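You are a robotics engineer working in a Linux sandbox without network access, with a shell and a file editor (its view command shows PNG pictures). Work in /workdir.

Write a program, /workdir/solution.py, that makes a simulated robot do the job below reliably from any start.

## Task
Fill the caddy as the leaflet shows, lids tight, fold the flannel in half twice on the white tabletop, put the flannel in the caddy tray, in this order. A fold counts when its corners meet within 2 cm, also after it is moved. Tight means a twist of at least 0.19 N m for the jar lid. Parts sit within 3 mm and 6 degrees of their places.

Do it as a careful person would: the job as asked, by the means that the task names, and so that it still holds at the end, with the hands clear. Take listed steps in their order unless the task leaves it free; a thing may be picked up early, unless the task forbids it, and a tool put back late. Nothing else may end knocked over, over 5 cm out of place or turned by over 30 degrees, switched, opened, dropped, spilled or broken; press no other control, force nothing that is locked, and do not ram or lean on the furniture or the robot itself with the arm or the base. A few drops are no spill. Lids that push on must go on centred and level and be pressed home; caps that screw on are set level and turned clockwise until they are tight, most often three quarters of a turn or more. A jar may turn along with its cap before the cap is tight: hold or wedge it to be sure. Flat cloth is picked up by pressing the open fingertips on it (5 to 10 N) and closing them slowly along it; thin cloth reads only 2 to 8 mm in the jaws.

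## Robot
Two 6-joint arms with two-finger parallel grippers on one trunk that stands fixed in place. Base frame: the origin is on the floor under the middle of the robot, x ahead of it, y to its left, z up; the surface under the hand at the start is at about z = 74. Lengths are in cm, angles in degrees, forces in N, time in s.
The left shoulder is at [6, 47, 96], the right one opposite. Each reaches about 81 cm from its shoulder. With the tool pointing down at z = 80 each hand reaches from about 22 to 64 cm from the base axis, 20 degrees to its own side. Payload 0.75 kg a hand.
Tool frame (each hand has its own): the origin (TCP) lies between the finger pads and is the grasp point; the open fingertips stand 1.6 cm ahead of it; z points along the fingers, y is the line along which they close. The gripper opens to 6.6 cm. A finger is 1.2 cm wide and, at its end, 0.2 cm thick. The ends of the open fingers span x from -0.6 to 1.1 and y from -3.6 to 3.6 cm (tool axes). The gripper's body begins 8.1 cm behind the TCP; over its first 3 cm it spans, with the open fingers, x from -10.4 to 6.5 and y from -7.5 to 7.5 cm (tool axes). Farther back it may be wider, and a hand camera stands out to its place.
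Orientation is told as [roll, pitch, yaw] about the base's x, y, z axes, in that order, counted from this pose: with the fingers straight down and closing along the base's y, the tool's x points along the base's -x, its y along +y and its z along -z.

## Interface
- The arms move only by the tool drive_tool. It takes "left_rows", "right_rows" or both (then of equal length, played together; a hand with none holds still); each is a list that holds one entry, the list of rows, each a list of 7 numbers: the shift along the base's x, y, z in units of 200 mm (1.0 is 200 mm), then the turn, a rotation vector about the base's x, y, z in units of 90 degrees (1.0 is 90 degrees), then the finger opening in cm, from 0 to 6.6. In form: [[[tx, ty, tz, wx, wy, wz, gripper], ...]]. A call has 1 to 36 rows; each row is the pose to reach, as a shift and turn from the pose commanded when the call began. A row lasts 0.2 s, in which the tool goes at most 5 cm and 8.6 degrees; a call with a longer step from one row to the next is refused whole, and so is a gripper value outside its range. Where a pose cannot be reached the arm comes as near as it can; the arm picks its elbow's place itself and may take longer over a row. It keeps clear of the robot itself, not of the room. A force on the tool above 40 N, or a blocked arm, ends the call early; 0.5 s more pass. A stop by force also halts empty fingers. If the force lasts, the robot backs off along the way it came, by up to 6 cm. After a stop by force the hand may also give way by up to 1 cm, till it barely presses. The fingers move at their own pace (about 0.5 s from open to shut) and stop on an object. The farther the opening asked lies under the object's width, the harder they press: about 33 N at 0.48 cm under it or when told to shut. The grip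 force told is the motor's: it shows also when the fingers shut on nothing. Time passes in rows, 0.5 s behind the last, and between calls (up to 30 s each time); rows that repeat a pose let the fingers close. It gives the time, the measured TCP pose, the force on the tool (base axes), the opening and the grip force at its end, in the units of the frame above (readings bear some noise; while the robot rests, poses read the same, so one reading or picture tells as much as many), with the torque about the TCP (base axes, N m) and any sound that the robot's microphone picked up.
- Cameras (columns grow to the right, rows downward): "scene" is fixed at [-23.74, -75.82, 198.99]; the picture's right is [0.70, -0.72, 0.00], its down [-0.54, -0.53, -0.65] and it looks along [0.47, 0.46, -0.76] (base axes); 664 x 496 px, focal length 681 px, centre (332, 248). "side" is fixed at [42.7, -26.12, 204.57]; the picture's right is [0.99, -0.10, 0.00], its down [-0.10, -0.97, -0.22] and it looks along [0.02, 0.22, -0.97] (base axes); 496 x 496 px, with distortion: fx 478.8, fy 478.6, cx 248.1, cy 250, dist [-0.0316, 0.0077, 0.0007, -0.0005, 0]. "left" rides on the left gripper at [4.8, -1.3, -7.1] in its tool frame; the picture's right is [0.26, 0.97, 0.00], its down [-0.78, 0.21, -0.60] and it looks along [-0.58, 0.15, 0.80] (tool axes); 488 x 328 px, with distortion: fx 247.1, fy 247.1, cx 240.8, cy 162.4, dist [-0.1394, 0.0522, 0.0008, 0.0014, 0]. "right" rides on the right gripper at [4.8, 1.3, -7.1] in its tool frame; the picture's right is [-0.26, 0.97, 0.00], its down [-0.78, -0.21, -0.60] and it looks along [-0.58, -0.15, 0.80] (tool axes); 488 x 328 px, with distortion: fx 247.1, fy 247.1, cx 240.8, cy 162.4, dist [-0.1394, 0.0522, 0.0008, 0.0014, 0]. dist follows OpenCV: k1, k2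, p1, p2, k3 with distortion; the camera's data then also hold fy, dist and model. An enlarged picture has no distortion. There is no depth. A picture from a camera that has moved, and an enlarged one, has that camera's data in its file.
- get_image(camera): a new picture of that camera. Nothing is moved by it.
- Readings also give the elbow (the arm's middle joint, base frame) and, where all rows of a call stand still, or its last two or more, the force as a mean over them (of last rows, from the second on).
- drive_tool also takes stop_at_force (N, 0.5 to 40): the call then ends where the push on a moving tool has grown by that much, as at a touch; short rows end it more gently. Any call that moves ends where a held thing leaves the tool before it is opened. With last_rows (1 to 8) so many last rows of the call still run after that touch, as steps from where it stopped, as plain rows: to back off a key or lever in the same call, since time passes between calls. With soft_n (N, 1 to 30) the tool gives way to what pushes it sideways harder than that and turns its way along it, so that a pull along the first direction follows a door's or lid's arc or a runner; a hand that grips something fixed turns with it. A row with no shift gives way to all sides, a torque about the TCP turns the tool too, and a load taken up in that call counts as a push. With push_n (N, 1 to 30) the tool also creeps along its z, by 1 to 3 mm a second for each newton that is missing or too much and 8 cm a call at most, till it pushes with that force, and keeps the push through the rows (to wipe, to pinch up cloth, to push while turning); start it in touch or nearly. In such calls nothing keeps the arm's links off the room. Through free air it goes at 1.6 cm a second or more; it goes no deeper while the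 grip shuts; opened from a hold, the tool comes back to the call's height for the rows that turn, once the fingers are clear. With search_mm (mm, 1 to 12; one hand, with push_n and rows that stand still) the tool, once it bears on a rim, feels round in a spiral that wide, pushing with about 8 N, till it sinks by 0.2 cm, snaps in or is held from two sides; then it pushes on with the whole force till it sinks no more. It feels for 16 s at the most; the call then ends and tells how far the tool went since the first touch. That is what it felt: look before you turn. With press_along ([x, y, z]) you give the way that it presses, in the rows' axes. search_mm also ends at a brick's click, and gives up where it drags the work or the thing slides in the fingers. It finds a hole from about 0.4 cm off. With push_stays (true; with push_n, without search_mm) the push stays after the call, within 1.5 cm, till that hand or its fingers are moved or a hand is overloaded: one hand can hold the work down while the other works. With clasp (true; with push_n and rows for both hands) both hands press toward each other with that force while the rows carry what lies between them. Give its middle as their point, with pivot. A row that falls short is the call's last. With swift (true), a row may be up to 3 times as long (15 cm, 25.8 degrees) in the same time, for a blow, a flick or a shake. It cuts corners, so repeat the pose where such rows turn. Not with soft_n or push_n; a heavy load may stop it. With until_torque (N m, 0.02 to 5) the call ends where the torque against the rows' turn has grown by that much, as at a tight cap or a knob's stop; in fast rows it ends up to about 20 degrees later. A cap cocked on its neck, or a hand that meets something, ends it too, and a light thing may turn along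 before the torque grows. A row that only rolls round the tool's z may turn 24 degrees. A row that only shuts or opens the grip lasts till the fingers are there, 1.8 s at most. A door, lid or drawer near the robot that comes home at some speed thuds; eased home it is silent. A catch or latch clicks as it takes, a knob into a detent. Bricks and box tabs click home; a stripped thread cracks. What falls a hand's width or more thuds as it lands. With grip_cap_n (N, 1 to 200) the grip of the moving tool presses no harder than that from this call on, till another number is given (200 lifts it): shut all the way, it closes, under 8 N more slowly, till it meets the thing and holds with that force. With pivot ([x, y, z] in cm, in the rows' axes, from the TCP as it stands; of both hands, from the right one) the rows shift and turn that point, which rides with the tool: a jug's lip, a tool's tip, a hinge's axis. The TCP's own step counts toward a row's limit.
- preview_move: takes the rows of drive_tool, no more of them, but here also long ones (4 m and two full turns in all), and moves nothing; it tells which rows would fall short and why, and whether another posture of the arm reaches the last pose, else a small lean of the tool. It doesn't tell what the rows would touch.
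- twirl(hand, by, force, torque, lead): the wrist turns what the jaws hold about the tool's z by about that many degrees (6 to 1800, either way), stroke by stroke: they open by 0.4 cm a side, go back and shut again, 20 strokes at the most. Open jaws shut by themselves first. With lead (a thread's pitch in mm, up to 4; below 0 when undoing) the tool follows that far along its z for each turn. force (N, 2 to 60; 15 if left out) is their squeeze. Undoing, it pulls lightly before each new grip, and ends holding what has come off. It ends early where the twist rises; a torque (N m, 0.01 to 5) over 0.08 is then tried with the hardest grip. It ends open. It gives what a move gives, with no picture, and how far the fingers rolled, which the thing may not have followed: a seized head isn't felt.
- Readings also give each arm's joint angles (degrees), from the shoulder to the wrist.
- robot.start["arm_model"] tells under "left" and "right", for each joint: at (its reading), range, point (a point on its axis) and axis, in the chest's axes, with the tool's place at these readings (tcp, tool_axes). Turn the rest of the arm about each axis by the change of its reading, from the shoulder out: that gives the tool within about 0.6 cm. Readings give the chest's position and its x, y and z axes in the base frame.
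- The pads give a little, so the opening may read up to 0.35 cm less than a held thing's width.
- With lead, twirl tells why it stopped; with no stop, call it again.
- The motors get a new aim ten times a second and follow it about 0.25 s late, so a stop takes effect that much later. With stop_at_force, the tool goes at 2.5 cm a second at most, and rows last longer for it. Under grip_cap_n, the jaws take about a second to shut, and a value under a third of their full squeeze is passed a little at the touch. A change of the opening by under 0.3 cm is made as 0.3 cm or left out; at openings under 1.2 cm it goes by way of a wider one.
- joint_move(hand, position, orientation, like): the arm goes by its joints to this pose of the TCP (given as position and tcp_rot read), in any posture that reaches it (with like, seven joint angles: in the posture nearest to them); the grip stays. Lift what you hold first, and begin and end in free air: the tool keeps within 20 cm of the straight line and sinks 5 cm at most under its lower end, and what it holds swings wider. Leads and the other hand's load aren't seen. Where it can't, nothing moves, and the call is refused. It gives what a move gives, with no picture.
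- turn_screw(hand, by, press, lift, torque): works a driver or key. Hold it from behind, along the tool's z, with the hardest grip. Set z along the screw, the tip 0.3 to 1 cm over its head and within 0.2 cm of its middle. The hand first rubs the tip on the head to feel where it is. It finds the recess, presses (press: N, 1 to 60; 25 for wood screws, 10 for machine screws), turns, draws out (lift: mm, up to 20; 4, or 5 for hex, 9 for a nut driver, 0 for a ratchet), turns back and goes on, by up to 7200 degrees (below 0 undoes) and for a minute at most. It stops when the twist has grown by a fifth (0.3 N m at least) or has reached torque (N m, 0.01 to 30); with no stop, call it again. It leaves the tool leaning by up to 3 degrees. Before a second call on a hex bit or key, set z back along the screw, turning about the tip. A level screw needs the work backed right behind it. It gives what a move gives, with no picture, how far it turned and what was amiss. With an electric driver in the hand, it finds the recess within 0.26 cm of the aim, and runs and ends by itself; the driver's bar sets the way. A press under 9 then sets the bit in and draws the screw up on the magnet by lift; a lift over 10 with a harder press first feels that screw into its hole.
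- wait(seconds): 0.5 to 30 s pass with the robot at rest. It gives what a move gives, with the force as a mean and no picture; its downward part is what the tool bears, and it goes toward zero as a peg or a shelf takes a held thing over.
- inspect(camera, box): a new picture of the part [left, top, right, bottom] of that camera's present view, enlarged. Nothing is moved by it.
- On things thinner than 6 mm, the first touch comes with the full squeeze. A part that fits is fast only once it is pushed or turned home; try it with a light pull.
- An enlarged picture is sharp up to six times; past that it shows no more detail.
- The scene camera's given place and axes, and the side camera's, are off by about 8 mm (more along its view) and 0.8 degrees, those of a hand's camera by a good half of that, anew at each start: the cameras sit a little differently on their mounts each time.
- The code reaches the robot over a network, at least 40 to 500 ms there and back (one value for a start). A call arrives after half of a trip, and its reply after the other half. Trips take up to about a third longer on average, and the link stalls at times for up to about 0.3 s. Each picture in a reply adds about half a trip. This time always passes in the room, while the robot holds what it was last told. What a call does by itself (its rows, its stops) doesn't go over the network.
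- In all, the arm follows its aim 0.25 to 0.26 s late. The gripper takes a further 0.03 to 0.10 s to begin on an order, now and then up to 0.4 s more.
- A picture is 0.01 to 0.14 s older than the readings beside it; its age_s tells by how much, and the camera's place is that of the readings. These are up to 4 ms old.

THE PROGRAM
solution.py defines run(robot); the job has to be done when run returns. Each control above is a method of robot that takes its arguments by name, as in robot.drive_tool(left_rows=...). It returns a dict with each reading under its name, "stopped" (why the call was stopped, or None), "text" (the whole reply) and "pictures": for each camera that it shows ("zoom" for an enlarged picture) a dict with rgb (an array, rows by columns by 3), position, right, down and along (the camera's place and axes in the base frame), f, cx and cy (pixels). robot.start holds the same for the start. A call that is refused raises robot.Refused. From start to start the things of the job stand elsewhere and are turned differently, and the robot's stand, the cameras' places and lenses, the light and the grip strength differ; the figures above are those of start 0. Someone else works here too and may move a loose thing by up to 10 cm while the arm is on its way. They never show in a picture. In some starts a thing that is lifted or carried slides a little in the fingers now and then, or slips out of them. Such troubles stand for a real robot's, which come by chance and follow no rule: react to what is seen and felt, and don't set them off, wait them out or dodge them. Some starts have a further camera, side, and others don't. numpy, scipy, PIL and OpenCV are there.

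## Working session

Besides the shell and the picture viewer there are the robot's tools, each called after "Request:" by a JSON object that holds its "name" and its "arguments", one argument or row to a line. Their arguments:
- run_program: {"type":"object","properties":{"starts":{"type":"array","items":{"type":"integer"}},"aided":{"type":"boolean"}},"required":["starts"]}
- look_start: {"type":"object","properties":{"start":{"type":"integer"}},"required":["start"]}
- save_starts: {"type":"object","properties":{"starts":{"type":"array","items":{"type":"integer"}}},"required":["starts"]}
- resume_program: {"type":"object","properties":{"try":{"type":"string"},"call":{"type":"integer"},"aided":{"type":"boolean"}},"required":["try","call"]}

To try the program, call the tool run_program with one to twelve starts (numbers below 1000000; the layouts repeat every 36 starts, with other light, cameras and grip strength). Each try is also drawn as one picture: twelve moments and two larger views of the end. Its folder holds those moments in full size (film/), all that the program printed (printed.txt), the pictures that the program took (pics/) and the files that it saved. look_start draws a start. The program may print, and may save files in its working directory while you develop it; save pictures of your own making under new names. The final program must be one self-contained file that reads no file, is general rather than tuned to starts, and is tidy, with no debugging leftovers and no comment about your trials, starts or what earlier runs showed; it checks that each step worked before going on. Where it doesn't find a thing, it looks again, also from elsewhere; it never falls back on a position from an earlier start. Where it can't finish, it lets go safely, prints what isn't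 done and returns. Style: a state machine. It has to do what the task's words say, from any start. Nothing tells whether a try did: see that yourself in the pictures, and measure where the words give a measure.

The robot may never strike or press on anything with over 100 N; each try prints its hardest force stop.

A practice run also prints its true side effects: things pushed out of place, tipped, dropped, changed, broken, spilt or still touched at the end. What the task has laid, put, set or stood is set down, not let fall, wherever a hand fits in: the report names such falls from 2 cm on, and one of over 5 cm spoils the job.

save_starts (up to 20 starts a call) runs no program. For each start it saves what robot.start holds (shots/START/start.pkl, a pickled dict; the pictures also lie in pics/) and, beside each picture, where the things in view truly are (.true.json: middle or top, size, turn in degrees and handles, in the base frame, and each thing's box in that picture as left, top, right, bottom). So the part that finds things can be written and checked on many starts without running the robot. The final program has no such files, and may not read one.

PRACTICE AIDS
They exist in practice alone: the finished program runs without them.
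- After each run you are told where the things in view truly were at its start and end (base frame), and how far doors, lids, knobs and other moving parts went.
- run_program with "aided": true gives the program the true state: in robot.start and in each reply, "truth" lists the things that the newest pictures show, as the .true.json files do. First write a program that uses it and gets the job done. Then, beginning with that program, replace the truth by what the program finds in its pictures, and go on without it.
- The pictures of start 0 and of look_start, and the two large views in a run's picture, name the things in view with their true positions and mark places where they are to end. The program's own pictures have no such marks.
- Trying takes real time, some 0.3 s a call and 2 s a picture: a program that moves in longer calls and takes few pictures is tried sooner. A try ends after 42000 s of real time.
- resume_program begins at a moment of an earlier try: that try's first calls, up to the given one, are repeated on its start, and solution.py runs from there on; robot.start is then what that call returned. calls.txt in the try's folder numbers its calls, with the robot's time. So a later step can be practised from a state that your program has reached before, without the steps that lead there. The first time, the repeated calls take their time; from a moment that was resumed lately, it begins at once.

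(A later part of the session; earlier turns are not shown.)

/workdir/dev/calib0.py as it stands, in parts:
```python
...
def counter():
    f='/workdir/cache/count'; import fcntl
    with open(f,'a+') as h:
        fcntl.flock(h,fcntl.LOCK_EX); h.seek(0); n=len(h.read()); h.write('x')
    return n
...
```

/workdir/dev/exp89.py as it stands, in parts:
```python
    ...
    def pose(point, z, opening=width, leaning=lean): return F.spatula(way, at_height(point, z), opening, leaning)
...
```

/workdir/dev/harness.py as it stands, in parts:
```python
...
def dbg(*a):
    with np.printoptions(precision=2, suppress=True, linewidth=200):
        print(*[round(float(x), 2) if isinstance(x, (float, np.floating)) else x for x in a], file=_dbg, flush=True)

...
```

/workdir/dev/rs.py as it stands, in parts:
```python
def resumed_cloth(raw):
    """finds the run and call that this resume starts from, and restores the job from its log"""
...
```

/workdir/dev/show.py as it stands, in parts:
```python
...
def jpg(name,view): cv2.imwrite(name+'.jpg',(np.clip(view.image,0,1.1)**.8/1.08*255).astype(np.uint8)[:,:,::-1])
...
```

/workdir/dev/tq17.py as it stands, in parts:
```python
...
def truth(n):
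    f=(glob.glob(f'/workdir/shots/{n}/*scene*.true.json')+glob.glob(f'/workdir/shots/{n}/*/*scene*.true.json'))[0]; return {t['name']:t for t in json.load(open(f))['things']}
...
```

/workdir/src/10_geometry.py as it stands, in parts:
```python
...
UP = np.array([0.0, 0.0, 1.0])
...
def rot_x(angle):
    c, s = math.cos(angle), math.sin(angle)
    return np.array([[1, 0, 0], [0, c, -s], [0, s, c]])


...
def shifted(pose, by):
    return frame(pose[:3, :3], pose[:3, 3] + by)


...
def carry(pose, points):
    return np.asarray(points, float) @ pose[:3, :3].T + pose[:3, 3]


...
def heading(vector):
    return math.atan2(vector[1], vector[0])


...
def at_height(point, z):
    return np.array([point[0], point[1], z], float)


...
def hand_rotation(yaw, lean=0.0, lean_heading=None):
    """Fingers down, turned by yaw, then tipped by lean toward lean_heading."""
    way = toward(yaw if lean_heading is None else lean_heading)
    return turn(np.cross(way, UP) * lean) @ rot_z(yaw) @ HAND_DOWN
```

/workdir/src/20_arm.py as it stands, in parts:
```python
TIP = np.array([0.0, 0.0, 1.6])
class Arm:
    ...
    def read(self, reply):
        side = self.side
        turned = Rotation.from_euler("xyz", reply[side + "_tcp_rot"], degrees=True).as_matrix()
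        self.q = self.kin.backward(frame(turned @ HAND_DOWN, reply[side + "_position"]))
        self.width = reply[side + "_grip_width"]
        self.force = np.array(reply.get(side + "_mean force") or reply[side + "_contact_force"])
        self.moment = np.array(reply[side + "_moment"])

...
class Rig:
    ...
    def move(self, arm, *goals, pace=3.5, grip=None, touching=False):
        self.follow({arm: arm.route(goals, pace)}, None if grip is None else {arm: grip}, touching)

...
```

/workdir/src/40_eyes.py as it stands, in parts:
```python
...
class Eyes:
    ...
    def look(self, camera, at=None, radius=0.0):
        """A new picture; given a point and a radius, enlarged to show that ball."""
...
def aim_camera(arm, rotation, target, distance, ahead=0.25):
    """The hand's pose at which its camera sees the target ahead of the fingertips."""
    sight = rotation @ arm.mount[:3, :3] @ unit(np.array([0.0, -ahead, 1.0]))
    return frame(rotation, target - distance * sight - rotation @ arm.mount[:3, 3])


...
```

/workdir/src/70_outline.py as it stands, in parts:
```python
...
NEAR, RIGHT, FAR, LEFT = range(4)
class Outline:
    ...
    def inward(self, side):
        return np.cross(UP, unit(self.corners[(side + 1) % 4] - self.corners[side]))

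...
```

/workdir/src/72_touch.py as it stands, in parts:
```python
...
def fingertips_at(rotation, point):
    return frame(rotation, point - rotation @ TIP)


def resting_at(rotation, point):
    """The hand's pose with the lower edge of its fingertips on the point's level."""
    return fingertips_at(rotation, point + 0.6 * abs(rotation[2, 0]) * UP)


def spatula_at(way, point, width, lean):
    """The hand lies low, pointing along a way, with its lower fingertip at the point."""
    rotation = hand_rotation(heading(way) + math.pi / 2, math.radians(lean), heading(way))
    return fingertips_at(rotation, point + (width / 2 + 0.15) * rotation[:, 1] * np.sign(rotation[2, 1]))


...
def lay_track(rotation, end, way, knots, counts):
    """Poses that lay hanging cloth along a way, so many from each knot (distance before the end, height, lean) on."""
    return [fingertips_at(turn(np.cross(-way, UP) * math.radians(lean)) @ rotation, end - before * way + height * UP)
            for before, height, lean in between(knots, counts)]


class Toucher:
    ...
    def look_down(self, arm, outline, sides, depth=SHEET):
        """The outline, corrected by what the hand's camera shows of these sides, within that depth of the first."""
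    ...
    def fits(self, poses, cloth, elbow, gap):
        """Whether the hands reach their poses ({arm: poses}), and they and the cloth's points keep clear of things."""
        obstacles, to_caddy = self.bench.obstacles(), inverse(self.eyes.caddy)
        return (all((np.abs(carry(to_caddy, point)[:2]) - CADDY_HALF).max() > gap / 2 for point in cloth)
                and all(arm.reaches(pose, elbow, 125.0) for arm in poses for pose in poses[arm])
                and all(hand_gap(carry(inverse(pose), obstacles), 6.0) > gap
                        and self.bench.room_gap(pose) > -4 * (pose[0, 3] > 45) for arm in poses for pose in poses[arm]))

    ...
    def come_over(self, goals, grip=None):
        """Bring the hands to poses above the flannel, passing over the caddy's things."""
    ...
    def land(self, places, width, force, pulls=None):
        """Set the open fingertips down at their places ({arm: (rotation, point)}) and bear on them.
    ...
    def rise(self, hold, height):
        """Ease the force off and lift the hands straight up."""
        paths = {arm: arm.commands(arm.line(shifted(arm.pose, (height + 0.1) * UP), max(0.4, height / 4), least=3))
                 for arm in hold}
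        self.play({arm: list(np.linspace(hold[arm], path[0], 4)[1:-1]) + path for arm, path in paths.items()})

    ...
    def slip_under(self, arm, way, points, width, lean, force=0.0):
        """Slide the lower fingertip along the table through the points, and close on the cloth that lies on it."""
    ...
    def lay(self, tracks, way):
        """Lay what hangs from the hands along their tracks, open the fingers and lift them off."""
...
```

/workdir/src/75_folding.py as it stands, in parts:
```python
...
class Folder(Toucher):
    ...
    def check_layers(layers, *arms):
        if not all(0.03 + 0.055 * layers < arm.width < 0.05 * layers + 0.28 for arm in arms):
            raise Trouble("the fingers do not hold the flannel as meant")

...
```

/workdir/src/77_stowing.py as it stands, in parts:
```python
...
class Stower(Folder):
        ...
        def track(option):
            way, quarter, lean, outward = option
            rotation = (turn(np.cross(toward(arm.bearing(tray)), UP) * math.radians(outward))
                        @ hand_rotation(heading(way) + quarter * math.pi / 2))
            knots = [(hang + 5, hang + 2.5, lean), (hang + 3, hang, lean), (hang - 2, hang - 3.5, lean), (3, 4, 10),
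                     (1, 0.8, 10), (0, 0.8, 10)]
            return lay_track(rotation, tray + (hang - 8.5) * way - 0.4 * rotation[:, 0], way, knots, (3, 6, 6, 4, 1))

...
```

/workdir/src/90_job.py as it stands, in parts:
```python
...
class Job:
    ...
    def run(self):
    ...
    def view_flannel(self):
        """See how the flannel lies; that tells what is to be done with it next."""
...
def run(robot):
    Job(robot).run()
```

```bash
cd /workdir && cat src/77_stowing* src/90_job* && cat dev/exp89.py && cat dev/rs.py && cat dev/exp88.py && cat dev/final.sh dev/mk2.sh
```

```text
# ---------------------------------------------------------------- putting the flannel into the tray

class Stower(Folder):
    """Takes the packet by its second fold, and carries it hanging into the tray."""

    DEPTH = 5.2
    SAWING = ((-1.0, -4.0), (0.4, -3.5), (3.2, 3.5), (DEPTH, 0.0))

    def scoop_way(self, packet):
        """The hand's heading and its fingertip's way; that runs to and fro, or the fold would cling and roll up."""
        return packet.inward(NEAR), np.array([packet.spot(NEAR, depth) + aside * packet.inward(LEFT)
                                              for depth, aside in self.SAWING])

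    @staticmethod
    def holding_place(packet):
        """How and where the left hand holds the packet down while the right one gets under it."""
        way, across = packet.inward(NEAR), packet.inward(LEFT)
        return (hand_rotation(heading(across), math.radians(30), heading(across - 0.6 * way)),
                packet.spot(LEFT, 2.4) + 3.0 * way + 0.4 * UP)

    def packet_place(self, packet):
        """Where the packet is to lie for the right hand to get under it; it is left where it is if that will do."""
        def demands(option):
            way, points = self.scoop_way(option)
            return ({self.rig.left: [resting_at(*self.holding_place(option))],
                     self.rig.right: [spatula_at(way, point, Arm.OPEN, 54) for point in points]}, option.border)

        options = [Outline.placed(x, y, yaw, HALF_SHEET, HALF_SHEET)
                   for y in self.LINES + 2 for x, yaw in ((47, 5), (49, 15), (48, 25))]
        return self.first_fit([packet] + options, demands, "take up the flannel")

    def slide_packet(self, packet, goal):
        self.drag(packet, goal, {self.rig.left: (-1, 0, -45, 12)}, Arm.OPEN)

    def clamp_fold(self, packet):
        """Get the right hand's finger under the fold, and close until all four layers are held."""
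        rig, (left, right) = self.rig, self.rig.arms
        way, across = packet.inward(NEAR), packet.inward(LEFT)
        self.come_over({left: shifted(resting_at(*self.holding_place(packet)), 14 * UP + way - 4 * across),
                        right: spatula_at(way, packet.spot(NEAR, 1.0) + 14 * UP, 5.0, 24)}, 5.0)
        packet = self.look_down(right, packet, (NEAR, LEFT))
        way, points = self.scoop_way(packet)
        rig.move(right, spatula_at(way, points[0] + 8 * UP, Arm.OPEN, 48), grip=Arm.OPEN)
        hold, _ = self.land({left: self.holding_place(packet)}, 4.0, 3.0)
        self.slip_under(right, way, points, Arm.OPEN, 54, 1.5)
        self.rise(hold, 5.0)
        self.scout.park(left)
        spy_stow(self, 'scoop', packet)  #dbg
        for _ in range(3):
            if right.width > 0.46:
                rig.set_grip(right, 1.3, 4)
                self.shut({right: right.q + right.lag}, 1)
                rig.move(right, shifted(right.pose, 0.6 * UP - 0.6 * way), pace=1.0)
                dbg('AGAIN', right.width)  #dbg
        self.check_layers(4, right)
        return packet

    def take_up(self, packet):
        """Take the packet by its fold and lift it till it hangs; returns how far it hangs below the fingertips."""
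        arm, packet = self.rig.right, self.clamp_fold(packet)
        way, hang = packet.inward(NEAR), packet.depth - self.DEPTH + 0.6
        tip, rotation = arm.tip, hand_rotation(heading(way) + math.pi / 2, math.radians(10), heading(way))
        options = [fingertips_at(rotation, at_height(tip, TABLE_Z + hang + 7) - 7 * way - aside * ASIDE)
                   for aside in range(3, 24, 3)]
        high = self.first_fit(options, lambda pose: ({arm: [pose]}, []), "lift the flannel")
        self.rig.move(arm, shifted(arm.pose, 3 * UP - 1.5 * way), high, pace=1.5)
        spy_stow(self, 'hang', hang)  #dbg
        self.check_layers(4, arm)
        return hang

    def tray_track(self, hang):
        """The way along which the packet is drawn into the tray, and the hand's poses."""
        arm, caddy = self.rig.right, self.eyes.caddy
        tray = carry(caddy, [*TRAY_MIDDLE, CADDY_FLOOR + 0.2])

        def track(option):
            way, quarter, lean, outward = option
            rotation = (turn(np.cross(toward(arm.bearing(tray)), UP) * math.radians(outward))
                        @ hand_rotation(heading(way) + quarter * math.pi / 2))
            knots = [(hang + 5, hang + 2.5, lean), (hang + 3, hang, lean), (hang - 2, hang - 3.5, lean), (3, 4, 10),
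                     (1, 0.8, 10), (0, 0.8, 10)]
            return lay_track(rotation, tray + (hang - 8.5) * way - 0.4 * rotation[:, 0], way, knots, (3, 6, 6, 4, 1))

        def effort(option):
            roll = abs(arm.joints_for(track(option)[-1])[5] - arm.q[5])
            return option[2] / 10 + option[3] / 6 + roll / 3 + 2 * abs(option[0] @ caddy[:3, 1]) + 2.5 * option[1]

        options = itertools.product((caddy[:3, 0], -caddy[:3, 0], -caddy[:3, 1]), (1, -1), (10, 22), (0, 8, 16, 24))
        option = self.first_fit(sorted(options, key=effort), lambda option: (
            {arm: track(option)[::-3] + [track(option)[0], shifted(track(option)[-1], 2.1 * option[0] + 0.6 * UP)]}, []),
            "lay the flannel into the tray", self.MARGINS[1:])
        dbg('TRAY', option[0] @ caddy[:3, :2], option[1:])  #dbg
        return option[0], track(option)

    def look_past_cloth(self):
        view = self.eyes.look("right")
        view.clear[cv2.dilate((view.material("purple") > 0.5).astype(np.uint8), np.ones((9, 9), np.uint8)) > 0] = 0
        return view

    def stow(self, packet):
        """Carry the packet into the tray, wherever the caddy now stands. Returns where it should lie."""
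        arm = self.rig.right
        self.scout.find_caddy(self.look_past_cloth, 60)
        hang = self.take_up(packet)
        lifted = arm.pose
        try:
            self.scout.hover(arm, *(self.eyes.caddy[:2, 3] - (0, 7)), 32.0)
            if not self.scout.caddy_unmoved(self.look_past_cloth()):
                self.scout.find_caddy(self.look_past_cloth, 35, 7.0)
            way, track = self.tray_track(hang)
        except Trouble:
            self.scout.travel(arm, lifted, Scout.TRAVEL_Z + hang, pace=2.5)
            raise
        self.scout.travel(arm, shifted(track[0], 3 * UP), Scout.TRAVEL_Z + hang, pace=2.5)
        self.check_layers(4, arm)
        self.lay({arm: track}, way)
        spy_stow(self, 'tray', way)  #dbg
        x, y, _ = carry(self.eyes.caddy, [*TRAY_MIDDLE, 0.0])
        return Outline.placed(x, y, math.degrees(heading(-way)), HALF_SHEET, HALF_SHEET)

    def tuck_in(self, packet):
        """Slide a packet that lies partly on the tray's rim to the tray's middle. Returns where it should lie."""
        caddy = self.eyes.caddy
        yaw = heading(packet.forward)
        yaw -= wrap(4 * (yaw - heading(caddy[:3, 0]))) / 4
        goal = Outline.placed(*carry(caddy, [*TRAY_MIDDLE, 0.0])[:2], math.degrees(yaw), HALF_SHEET, HALF_SHEET)
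        lead = 3.0 * unit(carry(inverse(packet.pose), goal.middle))
        self.drag(packet, goal, {self.rig.right: (*lead[:2], math.degrees(heading(lead)) % 180 - 90, 0)}, Arm.OPEN)
        return goal
# ---------------------------------------------------------------- the job

class Job:
    """The state machine: each state does one step, checks it and returns the next state."""

    TRIES = 4

    def __init__(self, robot):
        self.robot = robot
        self.rig = Rig(robot)
        self.eyes = Eyes(self.rig)
        self.bench = Bench(self.eyes)
        self.scout = Scout(self.rig, self.eyes, self.bench)
        self.fitter = Fitter(self.rig, self.eyes, self.bench, self.scout)
        self.folder = Stower(self.rig, self.eyes, self.bench, self.scout)
        self.flannel = Outline.placed(47.0, 7.0, 0.0, SHEET, SHEET)
        self.folds = 0
        self.drags = 0
        self.calibrated = False
        self.to_do = list(PARTS)
        self.lifted = set()
        self.troubles = 0

    def run(self):
        state = self.choose
        while state:
            try:
                state = state()
            except (Trouble, self.robot.Refused) as trouble:
                print(f"{state.__name__}: {trouble}")
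                report_trouble(self, state, trouble)  #dbg
                self.troubles += 1
                state = self.recover if self.troubles < self.TRIES else self.give_up

    def choose(self):
        if not self.calibrated:
            return self.calibrate
        if not self.to_do:
            return self.view_flannel
        part = self.to_do[0]
        if part in self.bench.seated:
            return self.secure
        if part not in self.bench.loose:
            return self.survey
        in_reach = self.fitter.plan(self.rig.right, part, self.bench.loose[part]).score > 0.7
        return self.seat if in_reach else self.hand_over

    def calibrate(self):
        self.scout.calibrate()
        self.calibrated, self.troubles = True, 0
        return self.choose

    def survey(self):
        self.scout.survey([part for part in self.to_do if part not in self.bench.loose])
        return self.choose

    def pick(self, arm, part, plan):
        flannel = None if part in self.lifted else self.bench.cloth_under(part)
        self.fitter.grip(arm, part, plan)
        if flannel is not None:
            self.folder.strip_off(arm, flannel)
        self.fitter.lift(arm, part)
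        self.lifted.add(part)

    def hand_over(self):
        """The left hand stands the next part where the right one can take it."""
        arm, part = self.rig.left, self.to_do[0]
        self.scout.locate(arm, part)
        spot, plan = self.fitter.staging(part)
        self.pick(arm, part, plan)
        self.fitter.set_down(arm, part, spot, plan)
        return self.seat

    def seat(self):
        arm, part = self.rig.right, self.to_do[0]
        self.scout.locate(arm, part)
        plan = self.fitter.plan(arm, part, self.bench.loose[part])
        if plan.score < -0.3:
            raise Trouble(f"the right hand cannot take the {part.name} to its seat")
        self.pick(arm, part, plan)
        self.fitter.insert(arm, part, plan)
        return self.secure

    def secure(self):
        """Tighten the part if it is a lid or cap, and see that it sits right."""
        part = self.to_do[0]
        if part is LID:
            self.fitter.tighten_lid()
        elif part is CAP:
            self.fitter.press_cap()
        else:
            self.scout.travel(self.rig.right, shifted(self.fitter.on_top, 2.5 * UP), self.fitter.on_top[2, 3] + 2.0)
        if not self.fitter.is_seated(part):
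            raise Trouble(f"the {part.name} does not sit right")
        tell(self.robot, self.eyes, NAME[part])  #dbg
        self.to_do.pop(0)
        self.troubles = 0
        return self.choose

    def view_flannel(self):
        """See how the flannel lies; that tells what is to be done with it next."""
        expected = self.flannel
        stowed = self.in_tray(expected.middle)
        if stowed:
            self.scout.find_caddy(self.folder.look_past_cloth, 45)
        self.flannel = self.folder.find(expected, TABLE_Z + 0.1 + 0.15 * expected.folds + CADDY_FLOOR * stowed)
        if self.flannel.folds < expected.folds:
            raise Trouble("the flannel does not lie as it was laid")
        if not self.flannel.even:
            raise Trouble("the flannel's corners do not meet")
        if self.flannel.folds > self.folds:
            self.troubles = self.drags = 0
        self.folds = self.flannel.folds
        if self.folds == 2 and self.in_tray(self.flannel.middle):
            return self.finish if self.in_tray(self.flannel.corners) else self.tuck_in
        return (self.fold_once, self.fold_twice, self.stow)[self.folds]

    def in_tray(self, points):
        return bool(np.abs(carry(inverse(self.eyes.caddy), points)[..., :2] - TRAY_MIDDLE).max() < TRAY_HALF + 0.3)

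    def in_place(self, goal, drag):
        """Whether the flannel lies at the goal; if not, it is dragged there and has to be viewed again."""
        if goal is self.flannel or self.drags and self.flannel.lies_as(goal, 1.5 * self.drags, 4.0 * self.drags):
            return True
        if self.drags == self.TRIES:
            raise Trouble("the flannel does not follow the fingers")
        self.drags += 1
        drag(self.flannel, goal)
        self.flannel = goal
        return False

    def fold_once(self):
        if self.in_place(self.folder.sheet_place(), self.folder.spread):
            self.flannel = self.folder.fold_sheet(self.flannel)
        return self.view_flannel

    def fold_twice(self):
        if self.in_place(self.folder.strip_place(), self.folder.turn_strip):
            self.flannel = self.folder.fold_strip(self.flannel)
        return self.view_flannel

    def stow(self):
        if self.in_place(self.folder.packet_place(self.flannel), self.folder.slide_packet):
            self.flannel = self.folder.stow(self.flannel)
        return self.view_flannel

    def tuck_in(self):
        self.drags += 1
        if self.drags > self.TRIES:
            raise Trouble("the flannel does not follow the fingers")
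        self.flannel = self.folder.tuck_in(self.flannel)
        return self.view_flannel

    def recover(self):
        """Empty the hands and lift them; what was being handled has to be looked for anew."""
        self.empty_hands()
        self.lift_hands()
        if self.to_do:
            self.bench.loose.pop(self.to_do[0], None)
        return self.choose

    def empty_hands(self):
        if self.to_do:
            self.fitter.put_back()
        else:
            self.folder.put_down()

    def lift_hands(self):
        for arm in self.rig.arms:
            if arm.place[2] < Scout.TRAVEL_Z:
                self.rig.set_grip(arm, min(arm.width + 1.0, Arm.OPEN))
                self.rig.move(arm, shifted(arm.pose, (Scout.TRAVEL_Z - arm.place[2]) * UP), pace=1.5)

    def give_up(self):
        for step in (self.empty_hands, self.lift_hands):
            try:
                step()
            except (Trouble, self.robot.Refused) as trouble:
                print(f"while letting go: {trouble}")
        steps = ["fold the flannel once", "fold it again", "put it in the tray"][self.folds:]
        print("not done: " + ", ".join([f"seat the {part.name}" for part in self.to_do] + steps))

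    def finish(self):
        self.lift_hands()
        print("done")


def run(robot):
    Job(robot).run()
def entry_test(robot,job,v):
    F=job.folder; rig=job.rig; left,right=rig.arms; job.view_flannel(); strip=job.flannel
    along, across = strip.inward(RIGHT), strip.inward(NEAR)
    F.come_over({left: spatula_at(across, strip.corners[1] + 4 * along + 14 * UP, 5.0, 24), right: spatula_at(along, strip.corners[2] + 4 * across + 14 * UP, 5.0, 24)}, 5.0)
    strip = F.look_down(left, strip, (RIGHT, NEAR, FAR)); C0=np.array(robot.truth['flannel']['own_corners']); near=np.argsort(C0[:,0])[:2]
    along, across = strip.inward(RIGHT), strip.inward(NEAR)
    points = strip.corners[1] + np.array(v.get('path',[[8.5, -1.2],[7.5,-.3],[6.6,.6], [6.0, 1.2], [2.2, 2.6]])) @ [along, across]
    arm,way,width,lean,force=left,across,5.0,v.get('lean',58),v.get('force',1.5)
    def pose(point, z, opening=width, leaning=lean): return F.spatula(way, at_height(point, z), opening, leaning)
    rig.move(arm, pose(points[0], TABLE_Z + 8, leaning=lean - 6), pose(points[0], TABLE_Z + 1.2), grip=width)
    rig.follow({arm: arm.line(pose(points[0], TABLE_Z + 0.6), 1.0, least=3)})
    rig.press(arm, pose(points[0], TABLE_Z - 0.15), 4.0, 0.3); level = arm.lowest
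    dbg('X level',level-TABLE_Z,arm.width,arm.force)
    rig.move(right,aim_camera(right,hand_rotation(math.radians(60),math.radians(35)),points[2],17,0.3))
    for k in range(1,len(points)):
        steps = between(points[k-1:k+1], np.ceil(length(np.diff(points[k-1:k+1], axis=0)) / 0.42).astype(int))[1:]
        commands = arm.commands([arm.joints_for(pose(step, level)) for step in steps])
        forces = np.interp((steps - points[0]) @ way, (2.0, 3.5), (force, -1.0))
        stop = rig.play({arm: [arm.pressing(*row) for row in zip(commands, forces)]})
        jpg('x%d'%k,job.eyes.look('right',points[k],4)); C=np.array(robot.truth['flannel']['own_corners'])
        dbg('X',k,'z',arm.lowest-level,arm.width,arm.force,'moved',(C-C0)[near].mean(0),stop)
def lay_test(self,tracks,way):
    rig=self.rig; R=rig.right; track=tracks[R]; robot=rig.robot
    idx=np.arange(len(track)); side=unit(at_height(track[0][:3,0],0))
    off=np.interp(idx,*getattr(self,'off',([0],[0]))); ln=np.interp(idx,*getattr(self,'ln',([0],[0])))
    tilt=lambda p,l,o:fingertips_at(turn(np.cross(-way,UP)*math.radians(l))@p[:3,:3],carry(p,TIP)+o*side)
    if hasattr(self,'flip'):
        for l in (self.flip,ln[0]):
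            rig.move(R,shifted(tilt(track[0],l,off[0]),3*UP),pace=1.5); self.eyes.look('scene'); C=np.array(robot.truth['flannel']['own_corners'])[self._u]
            dbg('X flip',l,'side',(C-R.tip)@np.cross(UP,way),'along',(C-R.tip)@way,'z',C[:,2]-74)
    track=[tilt(p,l,o) for p,l,o in zip(track,ln,off)]
    for a,b in ((0,1),(1,4),(4,6),(6,8),(8,10),(10,13),(13,16),(16,99)):
        rig.follow({R:(R.line(track[0],1.5) if a==0 else [])+[R.joints_for(p) for p in track[a:b]]})
        jpg('s%02d'%a,self.eyes.look('scene',R.tip-4*UP,13)); C=np.array(robot.truth['flannel']['own_corners'])[self._u]
        dbg('X',b,'side',(C-R.tip)@np.cross(UP,way),'along',(C-R.tip)@way,'z',C[:,2]-74)
    Toucher.lay(self,{R:track[-1:]},way)
def main(raw):
    robot,job=resumed_cloth(raw); V=eval(open('/workdir/cache/var').read()); v=V[counter()%len(V)]; dbg('VAR',v)
    if job.folds==1: return entry_test(robot,job,v)
    Stower.lay=lay_test; vars(job.folder).update(v); job.TRIES=1; job.run()
def resumed_cloth(raw):
    """finds the run and call that this resume starts from, and restores the job from its log"""
    import glob,re
    want=np.array(raw.start['right_position']+raw.start['left_position']); best=(9,)
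    for run in open('/workdir/cache/sources').read().split():
        for d in glob.glob('/workdir/runs/%s'%run):
            f=open(d+'/log.pkl','rb'); last=None
            try:
                while True:
                    k,name,_,e=_pk.load(f); last=e if 'right_position' in e else last
                    best=min(best,(length(np.array(last['right_position']+last['left_position'])-want)+abs(last['t']-raw.start['t'])/300,-k,d.split('/')[-1]))
            except EOFError: pass
    _,n,run=best; n=-n; robot,job=resumed_job(raw,run); job.to_do=[]; job.bench.seated=list(PARTS); job.eyes.look('scene'); c=robot.truth['caddy']
    if length(job.eyes.caddy[:2,3]-c['centre'][:2])>1.5: job.eyes.caddy=table_pose(*c['centre'][:2],c['yaw'])
    for l in open('/workdir/runs/%s/debug.txt'%run):
        if l.startswith('SEEN'):
            w=l.replace('[',' ').replace(']',' ').split()
            if int(w[1])<=n+1: job.folds=int(w[2]); job.flannel=Outline.placed(*map(float,w[3:6]),SHEET/(1+(job.folds>0)),SHEET/(1+(job.folds>1))); job.drags=int(job.folds==1 and abs(float(w[5]))>45)
    dbg('FROM',run,n,best[0]); return robot,job
def main(robot):
    robot=Logged(robot); job=Job(robot); job.run()
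    key='/workdir/cache/c2_'+'_'.join(str(v) for v in robot.start['left_position']+robot.start['right_position'])
    job.scout.park(job.rig.right); job.eyes.look('scene'); tell(robot,job.eyes,*NAME.values())
_cal=Job.calibrate
def _calibrate(self):
    nxt=_cal(self); robot=self.robot
    _pk.dump((self.eyes.errors,self.eyes.caddy),open('/workdir/cache/c2_'+'_'.join(str(v) for v in robot.start['left_position']+robot.start['right_position']),'wb'))
    return nxt
_calibrate.__name__='calibrate'; Job.calibrate=_calibrate
#!/bin/bash
cd /workdir; python3 - <<'Q'
import glob
parts=[''.join(l for l in open(f) if not l.rstrip().endswith('#dbg')).strip('\n') for f in sorted(glob.glob('src/*.py'))]
open('solution.py','w').write('\n\n\n'.join(parts)+'\n')
Q
python3 -m py_compile solution.py && wc -l solution.py; grep -nE "dbg|spy_|show\(|tell\(|open\(" solution.py
#!/bin/bash
cd /workdir; rm -f cache/count; cat src/*.py dev/harness.py dev/calib0.py dev/show.py "$@" > solution.py; python3 -m py_compile solution.py && echo ok
```

```bash
cd /workdir && ls -d runs/15[0-3]* && for d in runs/152_* runs/153_*; do echo == $d; grep -E "^(VAR|X |TRAY)" $d/debug.txt | cut -c1-220; done; cat src/35_caddy.py | head -40
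```

```text
runs/150_start7228
runs/151_start7228
runs/152_start7203
runs/153_start7203
== runs/152_start7203
VAR {'off': ([0, 9], [6, 0])}
TRAY [-1.  0.] (-1, 10, 0)
X 1 side [7.23 6.22 5.58 4.21] along [-1.27 -0.31  1.8   2.69] z [4.  3.3 2.5 2.6]
X 4 side [7.36 6.81 8.16 7.92] along [-1.76 -0.99 -0.36 -0.15] z [1.7 1.2 1.4 1.6]
X 6 side [7.89 7.75 9.24 9.04] along [-3.05 -2.88 -2.42 -2.12] z [1.1 0.7 1.1 1.3]
X 8 side [8.   7.97 9.39 9.28] along [-5.42 -4.98 -4.16 -3.9 ] z [1.  0.5 0.4 0.7]
X 10 side [7.97 8.02 9.38 9.4 ] along [-7.11 -6.48 -6.07 -5.75] z [1.2 0.6 0.7 0.9]
X 13 side [ 8.78  8.61 10.01  9.75] along [-6.92 -7.06 -6.56 -6.13] z [4.2 3.9 3.5 3.2]
X 16 side [8.29 8.2  9.69 9.48] along [-7.62 -7.58 -7.11 -6.59] z [1.6 1.2 1.  0.9]
X 99 side [8.08 8.08 9.53 9.41] along [-9.42 -9.42 -9.05 -8.56] z [1.6 1.2 1.  0.9]
== runs/153_start7203
VAR {'ln': ([3, 9], [-15, 0]), 'flip': -45}
TRAY [-1. -0.] (-1, 10, 0)
X flip -45 side [4.43 3.89 4.86 4.84] along [-2.23 -0.92 -0.67  0.31] z [5.1 4.2 4.  4.7]
X flip -15.0 side [7.33 6.95 8.35 7.82] along [-3.76 -2.84 -1.8  -0.5 ] z [8.5 7.3 7.1 7.3]
X 1 side [7.29 6.87 8.28 7.79] along [-3.65 -2.83 -1.79 -0.61] z [5.2 4.  3.8 4. ]
X 4 side [7.52 7.1  8.32 7.57] along [-3.41 -2.58 -0.71  0.36] z [2.7 1.6 1.3 1.5]
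X 6 side [7.73 7.18 8.71 8.47] along [-3.2  -2.43 -1.88 -1.67] z [1.6 0.4 0.4 0.9]
X 8 side [7.93 7.34 8.72 8.61] along [-4.81 -4.67 -3.95 -3.69] z [1.4 0.2 0.1 0.5]
X 10 side [7.84 7.33 8.63 8.43] along [-6.84 -6.52 -5.98 -5.68] z [2.  0.5 0.4 0.7]
X 13 side [8.76 8.37 9.47 9.2 ] along [-4.4  -5.32 -5.02 -4.37] z [1.4 1.3 1.1 0.9]
X 16 side [8.38 7.98 9.04 8.86] along [-6.66 -7.36 -7.15 -6.54] z [1.6 1.3 1.  0.9]
X 99 side [8.22 7.86 9.07 8.89] along [-8.39 -9.   -8.96 -8.35] z [1.6 1.3 1.  0.9]
# ---------------------------------------------------------------- the caddy

# In the caddy's own frame: origin under its middle, y from the holes toward the tray.
CADDY_HALF = np.array([10.2, 14.8])
CADDY_TOP = 2.96
HOLLOW_TOP = 2.9
CADDY_FLOOR = 0.95
HOLE_FLOOR = 0.8
TRAY_MIDDLE = np.array([0.0, 4.6])
TRAY_HALF = 9.36
HOLES = {"jar": (-6.4, -10.0, 2.62), "bottle": (0.8, -12.0, 1.63),
         "loupe": (7.4, -12.0, 1.52), "brush": (4.0, -7.0, 0.84)}


def circle(count):
    angles = np.linspace(0, 2 * math.pi, count, endpoint=False)
    return np.stack([np.cos(angles), np.sin(angles)], 1)


def rectangle(half, count):
    """Points along a rectangle's sides, with their outward normals."""
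    normals = np.repeat(circle(4).round(), count, axis=0)
    slide = np.tile(np.linspace(-0.93, 0.93, count), 4)[:, None]
    return (normals + slide * normals[:, ::-1]) * half, normals


def with_height(flat, z):
    return np.concatenate([flat, np.broadcast_to(np.asarray(z, float)[..., None], flat.shape[:-1] + (1,))], -1)


def caddy_edges(view, pose):
    """The edges between wood and tabletop or felt that this camera can see.

    A wall that is seen at a grazing angle mirrors the felt and looks pale, so
    its foot is used only where the camera faces it well.
    """
    eye = carry(inverse(pose), view.eye)
    dense = 2 if eye[2] < 26 else 1
    rim, normals = rectangle(CADDY_HALF, 28 * dense)
    turned_away = ((eye[:2] - rim) * normals).sum(1) < 0
```

```bash
cd /workdir && cat src/20_arm.py src/10_geometry.py
```

```text
TIP = np.array([0.0, 0.0, 1.6])


class Arm:
    """One arm: where it truly is, and which commands take it to a pose.

    The joints read off by constant angles (zero) and the camera sits a little
    off its given place (mount); both are found by calibration. Each joint also
    rests beside its command, by its sag under gravity and by its friction.
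    """

    OPEN = 6.6
    SAG = np.radians([0.0, 0.14, 0.11, 0.42, 0.40, 0.0])
    FRICTION = np.radians([0.14, 0.19, 0.10, 0.15, 0.18, 0.16])
    GIVE = np.radians([0.14, 0.14, 0.11, 0.42, 0.40, 0.40])
    LOAD_FRICTION = np.radians([0.0, 0.08, 0.08, 0.0, 0.0, 0.0])

    def __init__(self, side, start):
        self.side = side
        self.kin = Kinematics(start["arm_model"][side], np.array(start["chest position"]))
        self.read(start)
        self.zero = np.zeros(6)
        self.given_mount = inverse(self.kin.forward(self.q)) @ given_pose(start["pictures"][side])
        self.mount = self.given_mount
        self.lag = self.slack(self.q)[0]
        self.grip = self.OPEN

    def read(self, reply):
        side = self.side
        turned = Rotation.from_euler("xyz", reply[side + "_tcp_rot"], degrees=True).as_matrix()
        self.q = self.kin.backward(frame(turned @ HAND_DOWN, reply[side + "_position"]))
        self.width = reply[side + "_grip_width"]
        self.force = np.array(reply.get(side + "_mean force") or reply[side + "_contact_force"])
        self.moment = np.array(reply[side + "_moment"])

    @property
    def pose(self):
        return self.pose_at(self.q)

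    @property
    def place(self):
        return self.pose[:3, 3]

    @property
    def tip(self):
        """The point between the fingertips."""
        return carry(self.pose, TIP)

    @property
    def lowest(self):
        """The height of the fingertips' lowest corner."""
        corners = [TIP + (x, side * (self.width / 2 + 0.1), 0) for x in (-0.6, 0.6) for side in (-1, 1)]
        return carry(self.pose, corners)[:, 2].min()

    @property
    def at_ease(self):
        """The command that keeps the arm where it is without pressing."""
        return self.q + self.slack(self.q)[0]

    def pose_at(self, q):
        return self.kin.forward(q + self.zero)

    def joints_for(self, pose):
        return self.kin.backward(pose) - self.zero

    def reaches(self, pose, elbow=32.0, twist=80.0):
        """Whether the pose is in reach, clear of joint limits and of a stretched elbow."""
        q = self.joints_for(pose)
        margin = np.radians([5, 3, 3, 175 - twist, 4, 6])
        return bool(np.all(q > self.kin.low + margin) and np.all(q < self.kin.high - margin)
                    and math.radians(elbow) < q[2] < math.radians(152) and q[4] > 0.25)

    def drawn_in(self, pose):
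        """The pose, moved toward the shoulder as far as it takes to come within reach."""
        way = -toward(self.bearing(pose[:3, 3]))
        options = [shifted(pose, step * way) for step in np.arange(0.0, 10.0, 0.5)]
        return next((option for option in options if self.joints_for(option)[2] > math.radians(24)), pose)

    def bearing(self, point):
        return heading(point - self.kin.shoulder)

    def slack(self, q):
        """Middle and half width of the band in which a command moves no joint."""
        pose, axes, pivots = self.kin.chain(q)
        weights = ((7.8, (pivots[1] + pivots[2]) / 2, 2), (7.8, (pivots[2] + pivots[3]) / 2, 3),
                   (8.8, pivots[4] + 9.0 * pose[:3, 2] - 1.5 * pose[:3, 0], 6))
        load = np.zeros(6)
        for weight, point, joints in weights:
            load[:joints] += (axes * np.cross((point - pivots) / 100, -weight * UP)).sum(1)[:joints]
        return -self.SAG * load, self.FRICTION + self.LOAD_FRICTION * np.abs(load)

    def line(self, goal, pace, start=None, least=2):
        """Joint angles, one set a row, along a straight line with a soft start and end."""
        q0 = self.q if start is None else start
        q1, begin = self.joints_for(goal), self.pose_at(q0)
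        shift = goal[:3, 3] - begin[:3, 3]
        tip = swing(begin[:3, 2], goal[:3, 2])
        turning = math.degrees(length(tip) + abs(q1[5] - q0[5]) / 2)
        count = max(least, math.ceil(1.3 * max(length(shift) / pace, turning / min(7.0, 3 * pace))))
        steps = np.minimum(np.minimum(np.arange(1, count + 1), np.arange(count, 0, -1)),
                           max(1.0, count / 4))
        path = []
        for part in np.cumsum(steps) / steps.sum():
            pose = frame(turn(tip * part) @ begin[:3, :3], begin[:3, 3] + shift * part)
            path.append(np.append(self.joints_for(pose)[:5], q0[5] + (q1[5] - q0[5]) * part))
        return path

    def route(self, goals, pace):
        path = []
        for goal in goals:
            path += self.line(goal, pace, path[-1] if path else None)
        return path

    def commands(self, path):
        """Joint commands that make the joints follow the path despite sag and friction."""
        middle, half = self.slack(self.q)
        side = np.clip((self.lag - middle) / half, -1, 1)
        result, before = [], self.q
        for q in path:
            side = np.clip(side + (q - before) / math.radians(0.04), -1, 1)
            middle, half = self.slack(q)
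            result.append(q + middle + half * side)
            before = q
        return result

    def pressing(self, command, force):
        """The command, moved on so far that the fingertips bear down with that force."""
        return command + self.GIVE * self.kin.torques(command, -force * UP, carry(self.kin.forward(command), TIP))

    def relax(self, gain):
        """In free air the lag lies within the slack: draw the estimate toward it."""
        middle, half = self.slack(self.q)
        self.lag += gain * (np.clip(self.lag, middle - half, middle + half) - self.lag)


class Rig:
    """Both arms, and the calls that move them."""

    def __init__(self, robot):
        self.robot = robot
        self.left = Arm("left", robot.start)
        self.right = Arm("right", robot.start)
        self.arms = (self.left, self.right)

    def other(self, arm):
        return self.right if arm is self.left else self.left

    def call(self, name, **arguments):
        aims = [arm.q + arm.lag for arm in self.arms]
        reply = getattr(self.robot, name)(**arguments)
        for arm, aim in zip(self.arms, aims):
            arm.read(reply)
            arm.lag = aim - arm.q
        return reply

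    def play(self, commands, grips=None, **options):
        """Send joint commands ({arm: one a row}); returns why the arms stopped early, or None."""
        arms = list(commands)
        count = max(len(commands[arm]) for arm in arms)
        tracks = {}
        for arm in arms:
            grip = np.atleast_1d((grips or {}).get(arm, arm.grip))
            tracks[arm] = np.array([np.append(commands[arm][min(k, len(commands[arm]) - 1)],
                                              grip[min(k, len(grip) - 1)]) for k in range(count)])
        tracks = self.subdivide(tracks)
        while len(tracks[arms[0]]):
            rows = {arm: self.rows(arm, tracks[arm][:36]) for arm in arms}
            count = min(len(some) for some in rows.values())
            reply = self.call("drive_tool", **{arm.side + "_rows": [rows[arm][:count]] for arm in arms},
                              **options)
            for arm in arms:
                arm.grip = float(tracks[arm][count - 1, 6])
                arm.lag = tracks[arm][count - 1, :6] - arm.q
                tracks[arm] = tracks[arm][count:]
            if reply["stopped"]:
                for arm in arms:
                    arm.lag = np.zeros(6)
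                return reply["stopped"]
            if "out of reach" in reply["text"]:
                for arm in arms:
                    arm.lag = arm.slack(arm.q)[0]
                return "a hand is out of reach"
        return None

    @staticmethod
    def subdivide(tracks):
        """Put in rows wherever a step would be longer than the robot takes."""
        last = {arm: np.append(arm.q + arm.lag, tracks[arm][0, 6]) for arm in tracks}
        result = {arm: [] for arm in tracks}
        for rows in zip(*tracks.values()):
            need = 1
            for arm, row in zip(tracks, rows):
                step = inverse(arm.kin.forward(last[arm])) @ arm.kin.forward(row)
                need = max(need, math.ceil(length(step[:3, 3]) / 4.6),
                           math.ceil(math.degrees(length(turn_of(step[:3, :3]))) / 8.0))
            for arm, row in zip(tracks, rows):
                result[arm] += list(np.linspace(last[arm], row, need + 1)[1:])
                last[arm] = row
        return {arm: np.array(rows) for arm, rows in result.items()}

    @staticmethod
    def rows(arm, track):
        """The track's first rows, as far as they stay within a half turn."""
        base, rows = arm.kin.forward(arm.q + arm.lag), []
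        for row in track:
            pose = arm.kin.forward(row)
            turned = np.degrees(turn_of(pose[:3, :3] @ base[:3, :3].T))
            if length(turned) > 170:
                break
            rows.append([float(v) for v in (*(pose[:3, 3] - base[:3, 3]) / 20, *turned / 90,
                                            np.clip(row[6], 0, Arm.OPEN))])
        return rows

    def follow(self, paths, grips=None, touching=False, **options):
        """Run joint paths ({arm: path}); a stop is a trouble."""
        stop = self.play({arm: arm.commands(path) for arm, path in paths.items()}, grips, **options)
        if stop:
            raise Trouble(stop)
        if not touching:
            for arm in paths:
                arm.relax(0.6)

    def move(self, arm, *goals, pace=3.5, grip=None, touching=False):
        self.follow({arm: arm.route(goals, pace)}, None if grip is None else {arm: grip}, touching)

    def move_all(self, goals, pace=3.5, grip=None, touching=False):
        """Move the hands at once, each to its goal ({arm: pose})."""
        self.follow({arm: arm.line(goal, pace) for arm, goal in goals.items()},
                    None if grip is None else dict.fromkeys(goals, grip), touching)

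    def settle(self, arm, goal, tip=0.0, within=0.05, tries=6):
        """Correct the hand until the point that far ahead of the TCP is on its goal."""
        for attempt in range(tries + 1):
            miss = carry(goal, tip * UP) - carry(arm.pose, tip * UP)
            if (length(miss[:2]) < within and abs(miss[2]) < 3 * within) or arm.force[2] > 18 or attempt == tries:
                return length(miss[:2])
            self.follow({arm: arm.line(goal, 1.0, least=3)})

    def press(self, arm, goal, force, pace=0.6):
        """Move to the goal and bear down there; returns how far the hand stays above it."""
        commands = arm.commands(arm.line(goal, pace, least=3))
        forces = np.linspace(0, force, 2 + math.ceil(force / 4))[1:]
        stop = self.play({arm: commands + [arm.pressing(commands[-1], f) for f in forces]})
        if stop:
            raise Trouble(stop)
        return arm.place[2] - goal[2, 3]

    def set_grip(self, arm, width, rows=2, **options):
        widths = np.linspace(arm.grip, width, rows + 1)[1:] if rows > 2 else width
        return self.play({arm: [arm.q + arm.lag] * rows}, {arm: widths}, **options)
# ---------------------------------------------------------------- geometry

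UP = np.array([0.0, 0.0, 1.0])
HAND_DOWN = np.diag([-1.0, 1.0, -1.0])


def frame(rotation=None, origin=(0.0, 0.0, 0.0)):
    pose = np.eye(4)
    pose[:3, 3] = origin
    if rotation is not None:
        pose[:3, :3] = rotation
    return pose


def turn(vector):
    """Rotation matrix of a rotation vector in radians."""
    return cv2.Rodrigues(np.asarray(vector, float))[0]


def turn_of(rotation):
    return Rotation.from_matrix(rotation).as_rotvec()


def rot_x(angle):
    c, s = math.cos(angle), math.sin(angle)
    return np.array([[1, 0, 0], [0, c, -s], [0, s, c]])


def rot_y(angle):
    c, s = math.cos(angle), math.sin(angle)
    return np.array([[c, 0, s], [0, 1, 0], [-s, 0, c]])


def rot_z(angle):
    c, s = math.cos(angle), math.sin(angle)
    return np.array([[c, -s, 0], [s, c, 0], [0, 0, 1]])


def nudge(step):
    """Pose made of a shift (cm) and a rotation vector (degrees)."""
    return frame(turn(np.radians(step[3:6])), step[:3])


def shifted(pose, by):
    return frame(pose[:3, :3], pose[:3, 3] + by)


def inverse(pose):
    return frame(pose[:3, :3].T, -pose[:3, :3].T @ pose[:3, 3])


def carry(pose, points):
    return np.asarray(points, float) @ pose[:3, :3].T + pose[:3, 3]


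def length(vector):
    return np.linalg.norm(vector, axis=-1)


def unit(vector):
    return vector / np.maximum(length(vector), 1e-9)[..., None]


def heading(vector):
    return math.atan2(vector[1], vector[0])


def toward(angle):
    return np.array([math.cos(angle), math.sin(angle), 0.0])


def at_height(point, z):
    return np.array([point[0], point[1], z], float)


def wrap(angle):
    return (angle + math.pi) % (2 * math.pi) - math.pi


def angle_between(a, b):
    return math.degrees(math.acos(np.clip(np.dot(unit(a), unit(b)), -1, 1)))


def swing(a, b):
    """Rotation vector of the shortest turn from direction a to direction b."""
    return unit(np.cross(a, b)) * math.radians(angle_between(a, b))


def hand_rotation(yaw, lean=0.0, lean_heading=None):
    """Fingers down, turned by yaw, then tipped by lean toward lean_heading."""
    way = toward(yaw if lean_heading is None else lean_heading)
    return turn(np.cross(way, UP) * lean) @ rot_z(yaw) @ HAND_DOWN
```

```bash
cd /workdir && python3 - <<'Q'
import re
p='src/77_stowing.py'; s=open(p).read()
s=s.replace('''        """The way along which the packet is drawn into the tray, and the hand's poses."""
''','''        """The way along which the packet is drawn into the tray, and the hand's poses.

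        They begin off to the packet's open side, so that its loose edges trail and do not fold under.
        """
''')
s=s.replace('''            knots = [(hang + 5, hang + 2.5, lean), (hang + 3, hang, lean), (hang - 2, hang - 3.5, lean), (3, 4, 10),
                     (1, 0.8, 10), (0, 0.8, 10)]
            return lay_track(rotation, tray + (hang - 8.5) * way - 0.4 * rotation[:, 0], way, knots, (3, 6, 6, 4, 1))
''','''            knots = [(hang + 5, hang + 2.5, lean or 5 * quarter), (hang + 3, hang, lean or 5 * quarter),
                     (hang - 2, hang - 3.5, lean or 10), (3, 4, 10), (1, 0.8, 10), (0, 0.8, 10)]
            poses = lay_track(rotation, tray + (hang - 8.5) * way - 0.4 * rotation[:, 0], way, knots, (3, 6, 6, 4, 1))
            return [shifted(pose, 0.5 * max(9 - k, 0) * at_height(rotation[:, 0], 0)) for k, pose in enumerate(poses)]
''')
s=s.replace("(1, -1), (10, 22), (0, 8, 16, 24))","(1, -1), (0, 10, 22), (0, 8, 16, 24))")
s=s.replace('''        self.check_layers(4, arm)
        self.lay({arm: track}, way)
''','''        self.uncurl(arm, shifted(track[0], 3 * UP))
        self.check_layers(4, arm)
        self.lay({arm: track}, way)
''')
s=s.replace('''    def look_past_cloth(self):''','''    def uncurl(self, arm, pose):
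        """Tip the hand and back; the hanging packet, which curls toward its underside, springs flat."""
        for angle in np.radians([-30, -22, -14]):
            tipped = fingertips_at(pose[:3, :3] @ rot_x(angle), carry(pose, TIP))
            if self.fits({arm: [tipped]}, [], *self.MARGINS[1]):
                self.rig.move(arm, tipped, pose, pace=1.5)
                dbg('UNCURL', math.degrees(angle))  #dbg
                return

    def look_past_cloth(self):''')
open(p,'w').write(s)
Q
cat > dev/exp90.py <<'Q'
def entry_test(robot,job,v):
    F=job.folder; rig=job.rig; left,right=rig.arms; job.view_flannel(); strip=job.flannel
    along, across = strip.inward(RIGHT), strip.inward(NEAR)
    def holding(strip):
        a,c=v.get('hold') or (4.5,7)
        return hand_rotation(heading(-across),math.radians(30),heading(-across)), strip.corners[1]+a*along+c*across+0.2*UP
    F.come_over({left: spatula_at(across, strip.corners[1] + 4 * along + 14 * UP, 5.0, 24), right: shifted(resting_at(*holding(strip)),14*UP+5*across)}, 5.0)
    strip = F.look_down(left, strip, (RIGHT, NEAR, FAR)); C0=np.array(robot.truth['flannel']['own_corners']); near=np.argsort(C0[:,0])[:2]
    along, across = strip.inward(RIGHT), strip.inward(NEAR)
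    points = strip.corners[1] + np.array(v.get('path',[[8.5, -1.2],[6.0, 1.2], [2.2, 2.6]])) @ [along, across]
    lean,force=v.get('lean',58),v.get('force',1.5)
    rig.move(left, spatula_at(across, points[0] + 8 * UP, 5.0, lean-6))
    if v.get('hold'): hold,_=F.land({right:holding(strip)},4.0,3.0)
    F.slip_under(left, across, points, 5.0, lean, force)
    jpg('y1',job.eyes.look('scene',points[-1],9)); C=np.array(robot.truth['flannel']['own_corners'])
    dbg('X width',left.width,'moved',(C-C0)[near].ravel())
    if v.get('hold'): F.rise(hold,5.0)
    rig.move(right,aim_camera(right,hand_rotation(math.radians(30),math.radians(35)),points[-1],17,0.3))
    jpg('y2',job.eyes.look('right',points[-1],5))
def main(raw):
    robot,job=resumed_cloth(raw); V=eval(open('/workdir/cache/var').read()); v=V[counter()%len(V)]; dbg('VAR',v)
    if job.folds==1: return entry_test(robot,job,v)
    job.TRIES=1; job.run()
Q
cat > cache/var <<'Q'
[{'hold':(4.5,7)},{'hold':(4.5,7),'path':[[8.5,-1.2],[7.5,0],[3.0,0.9],[7.5,1.8],[2.2,2.8]]},{'lean':62,'path':[[8.5,-1.2],[7.5,0],[3.0,0.9],[7.5,1.8],[2.2,2.8]]},{}]
Q
dev/mk2.sh dev/rs.py dev/exp90.py; grep -n "def spy_slide" -A8 dev/*.py | head -30; (time python3 dev/tq17.py | grep -E "TRAY|rror" | sort | uniq -c) 2>&1 | tail -20
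```

```text
ok
dev/show.py:66:def spy_slide(me,arm):
dev/show.py-67-    robot=me.rig.robot
dev/show.py-68-    if 'flannel' not in getattr(robot,'truth',{}) or arm.side=='left': return
dev/show.py-69-    C0=np.array(robot.truth['flannel']['own_corners']); zoom(me,'slid' if me.rig.left.grip>1 else 'under',arm.side); C=np.array(robot.truth['flannel']['own_corners'])
dev/show.py-70-    _dbg.write(' | slid moved %s'%(C-C0)[np.argsort(-C[:,2]),:2].round(1).tolist())
dev/show.py-71-def spy_strip(me,arm):
dev/show.py-72-    jpg('strip',me.eyes.look(arm.side)); T=getattr(me.rig.robot,'truth',{})
dev/show.py-73-    dbg('STRIP',arm.force,arm.place,T.get('flannel',{}).get('own_corners'))

real	1m2.541s
user	1m2.422s
sys	0m0.228s
```

Request:
{"name": "resume_program", "arguments": {
  "try": "147_start7228",
  "call": 495,
  "aided": true
}}

```text
start 7228: the program ran to its end; ended at 896 s after 24 calls; force stops 0; side effects: flannel is still touched; picture: runs/154_start7228/film.png
truly, at the start (base frame, cm): caddy middle [46.0, -28.0, 75.5], turned -111.0 degrees; soaking jar middle [43.9, 39.5, 76.8], turned 95.0 degrees; ring sieve middle [40.6, 51.8, 76.3], turned -97.0 degrees; silver wash bottle middle [42.0, 24.0, 78.5], turned -130.0 degrees; eye loupe middle [28.2, 22.4, 76.2], turned -179.0 degrees; ring brush middle [44.7, 29.5, 78.5], turned -63.0 degrees; jar lid middle [33.4, 38.3, 74.7], turned -66.0 degrees; bottle cap middle [29.0, 14.8, 75.0], turned -98.0 degrees; flannel middle [46.7, 4.6, 74.2], its own corners [[30.2, 17.1, 74.1], [33.7, -11.3, 74.3], [63.2, -8.0, 74.1], [59.8, 20.5, 74.1]], 97% lying open; white tabletop top [56.2, 7.5, 74.0], turned -90.0 degrees; caddy tray top [50.3, -29.7, 74.8], turned -111.0 degrees
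truly, at the end (base frame, cm): caddy middle [45.9, -28.1, 75.5], turned -111.0 degrees; soaking jar middle [38.9, -18.6, 77.6], turned -155.0 degrees; silver wash bottle middle [34.4, -24.4, 79.3], turned 122.0 degrees; eye loupe middle [32.0, -30.6, 77.0], turned 129.0 degrees; ring brush middle [37.9, -29.2, 79.4], turned -67.0 degrees; jar lid middle [38.9, -18.6, 80.0], turned -87.0 degrees; bottle cap middle [34.4, -24.4, 83.4], turned -123.0 degrees; flannel middle [45.9, 2.6, 74.3], its own corners [[60.8, -3.2, 74.1], [31.3, -4.8, 74.1], [31.3, -5.1, 74.3], [61.0, -3.6, 74.3]], 50% lying open; white tabletop top [56.2, 7.5, 74.0], turned -90.0 degrees; caddy tray top [50.2, -29.7, 74.8], turned -111.0 degrees
```

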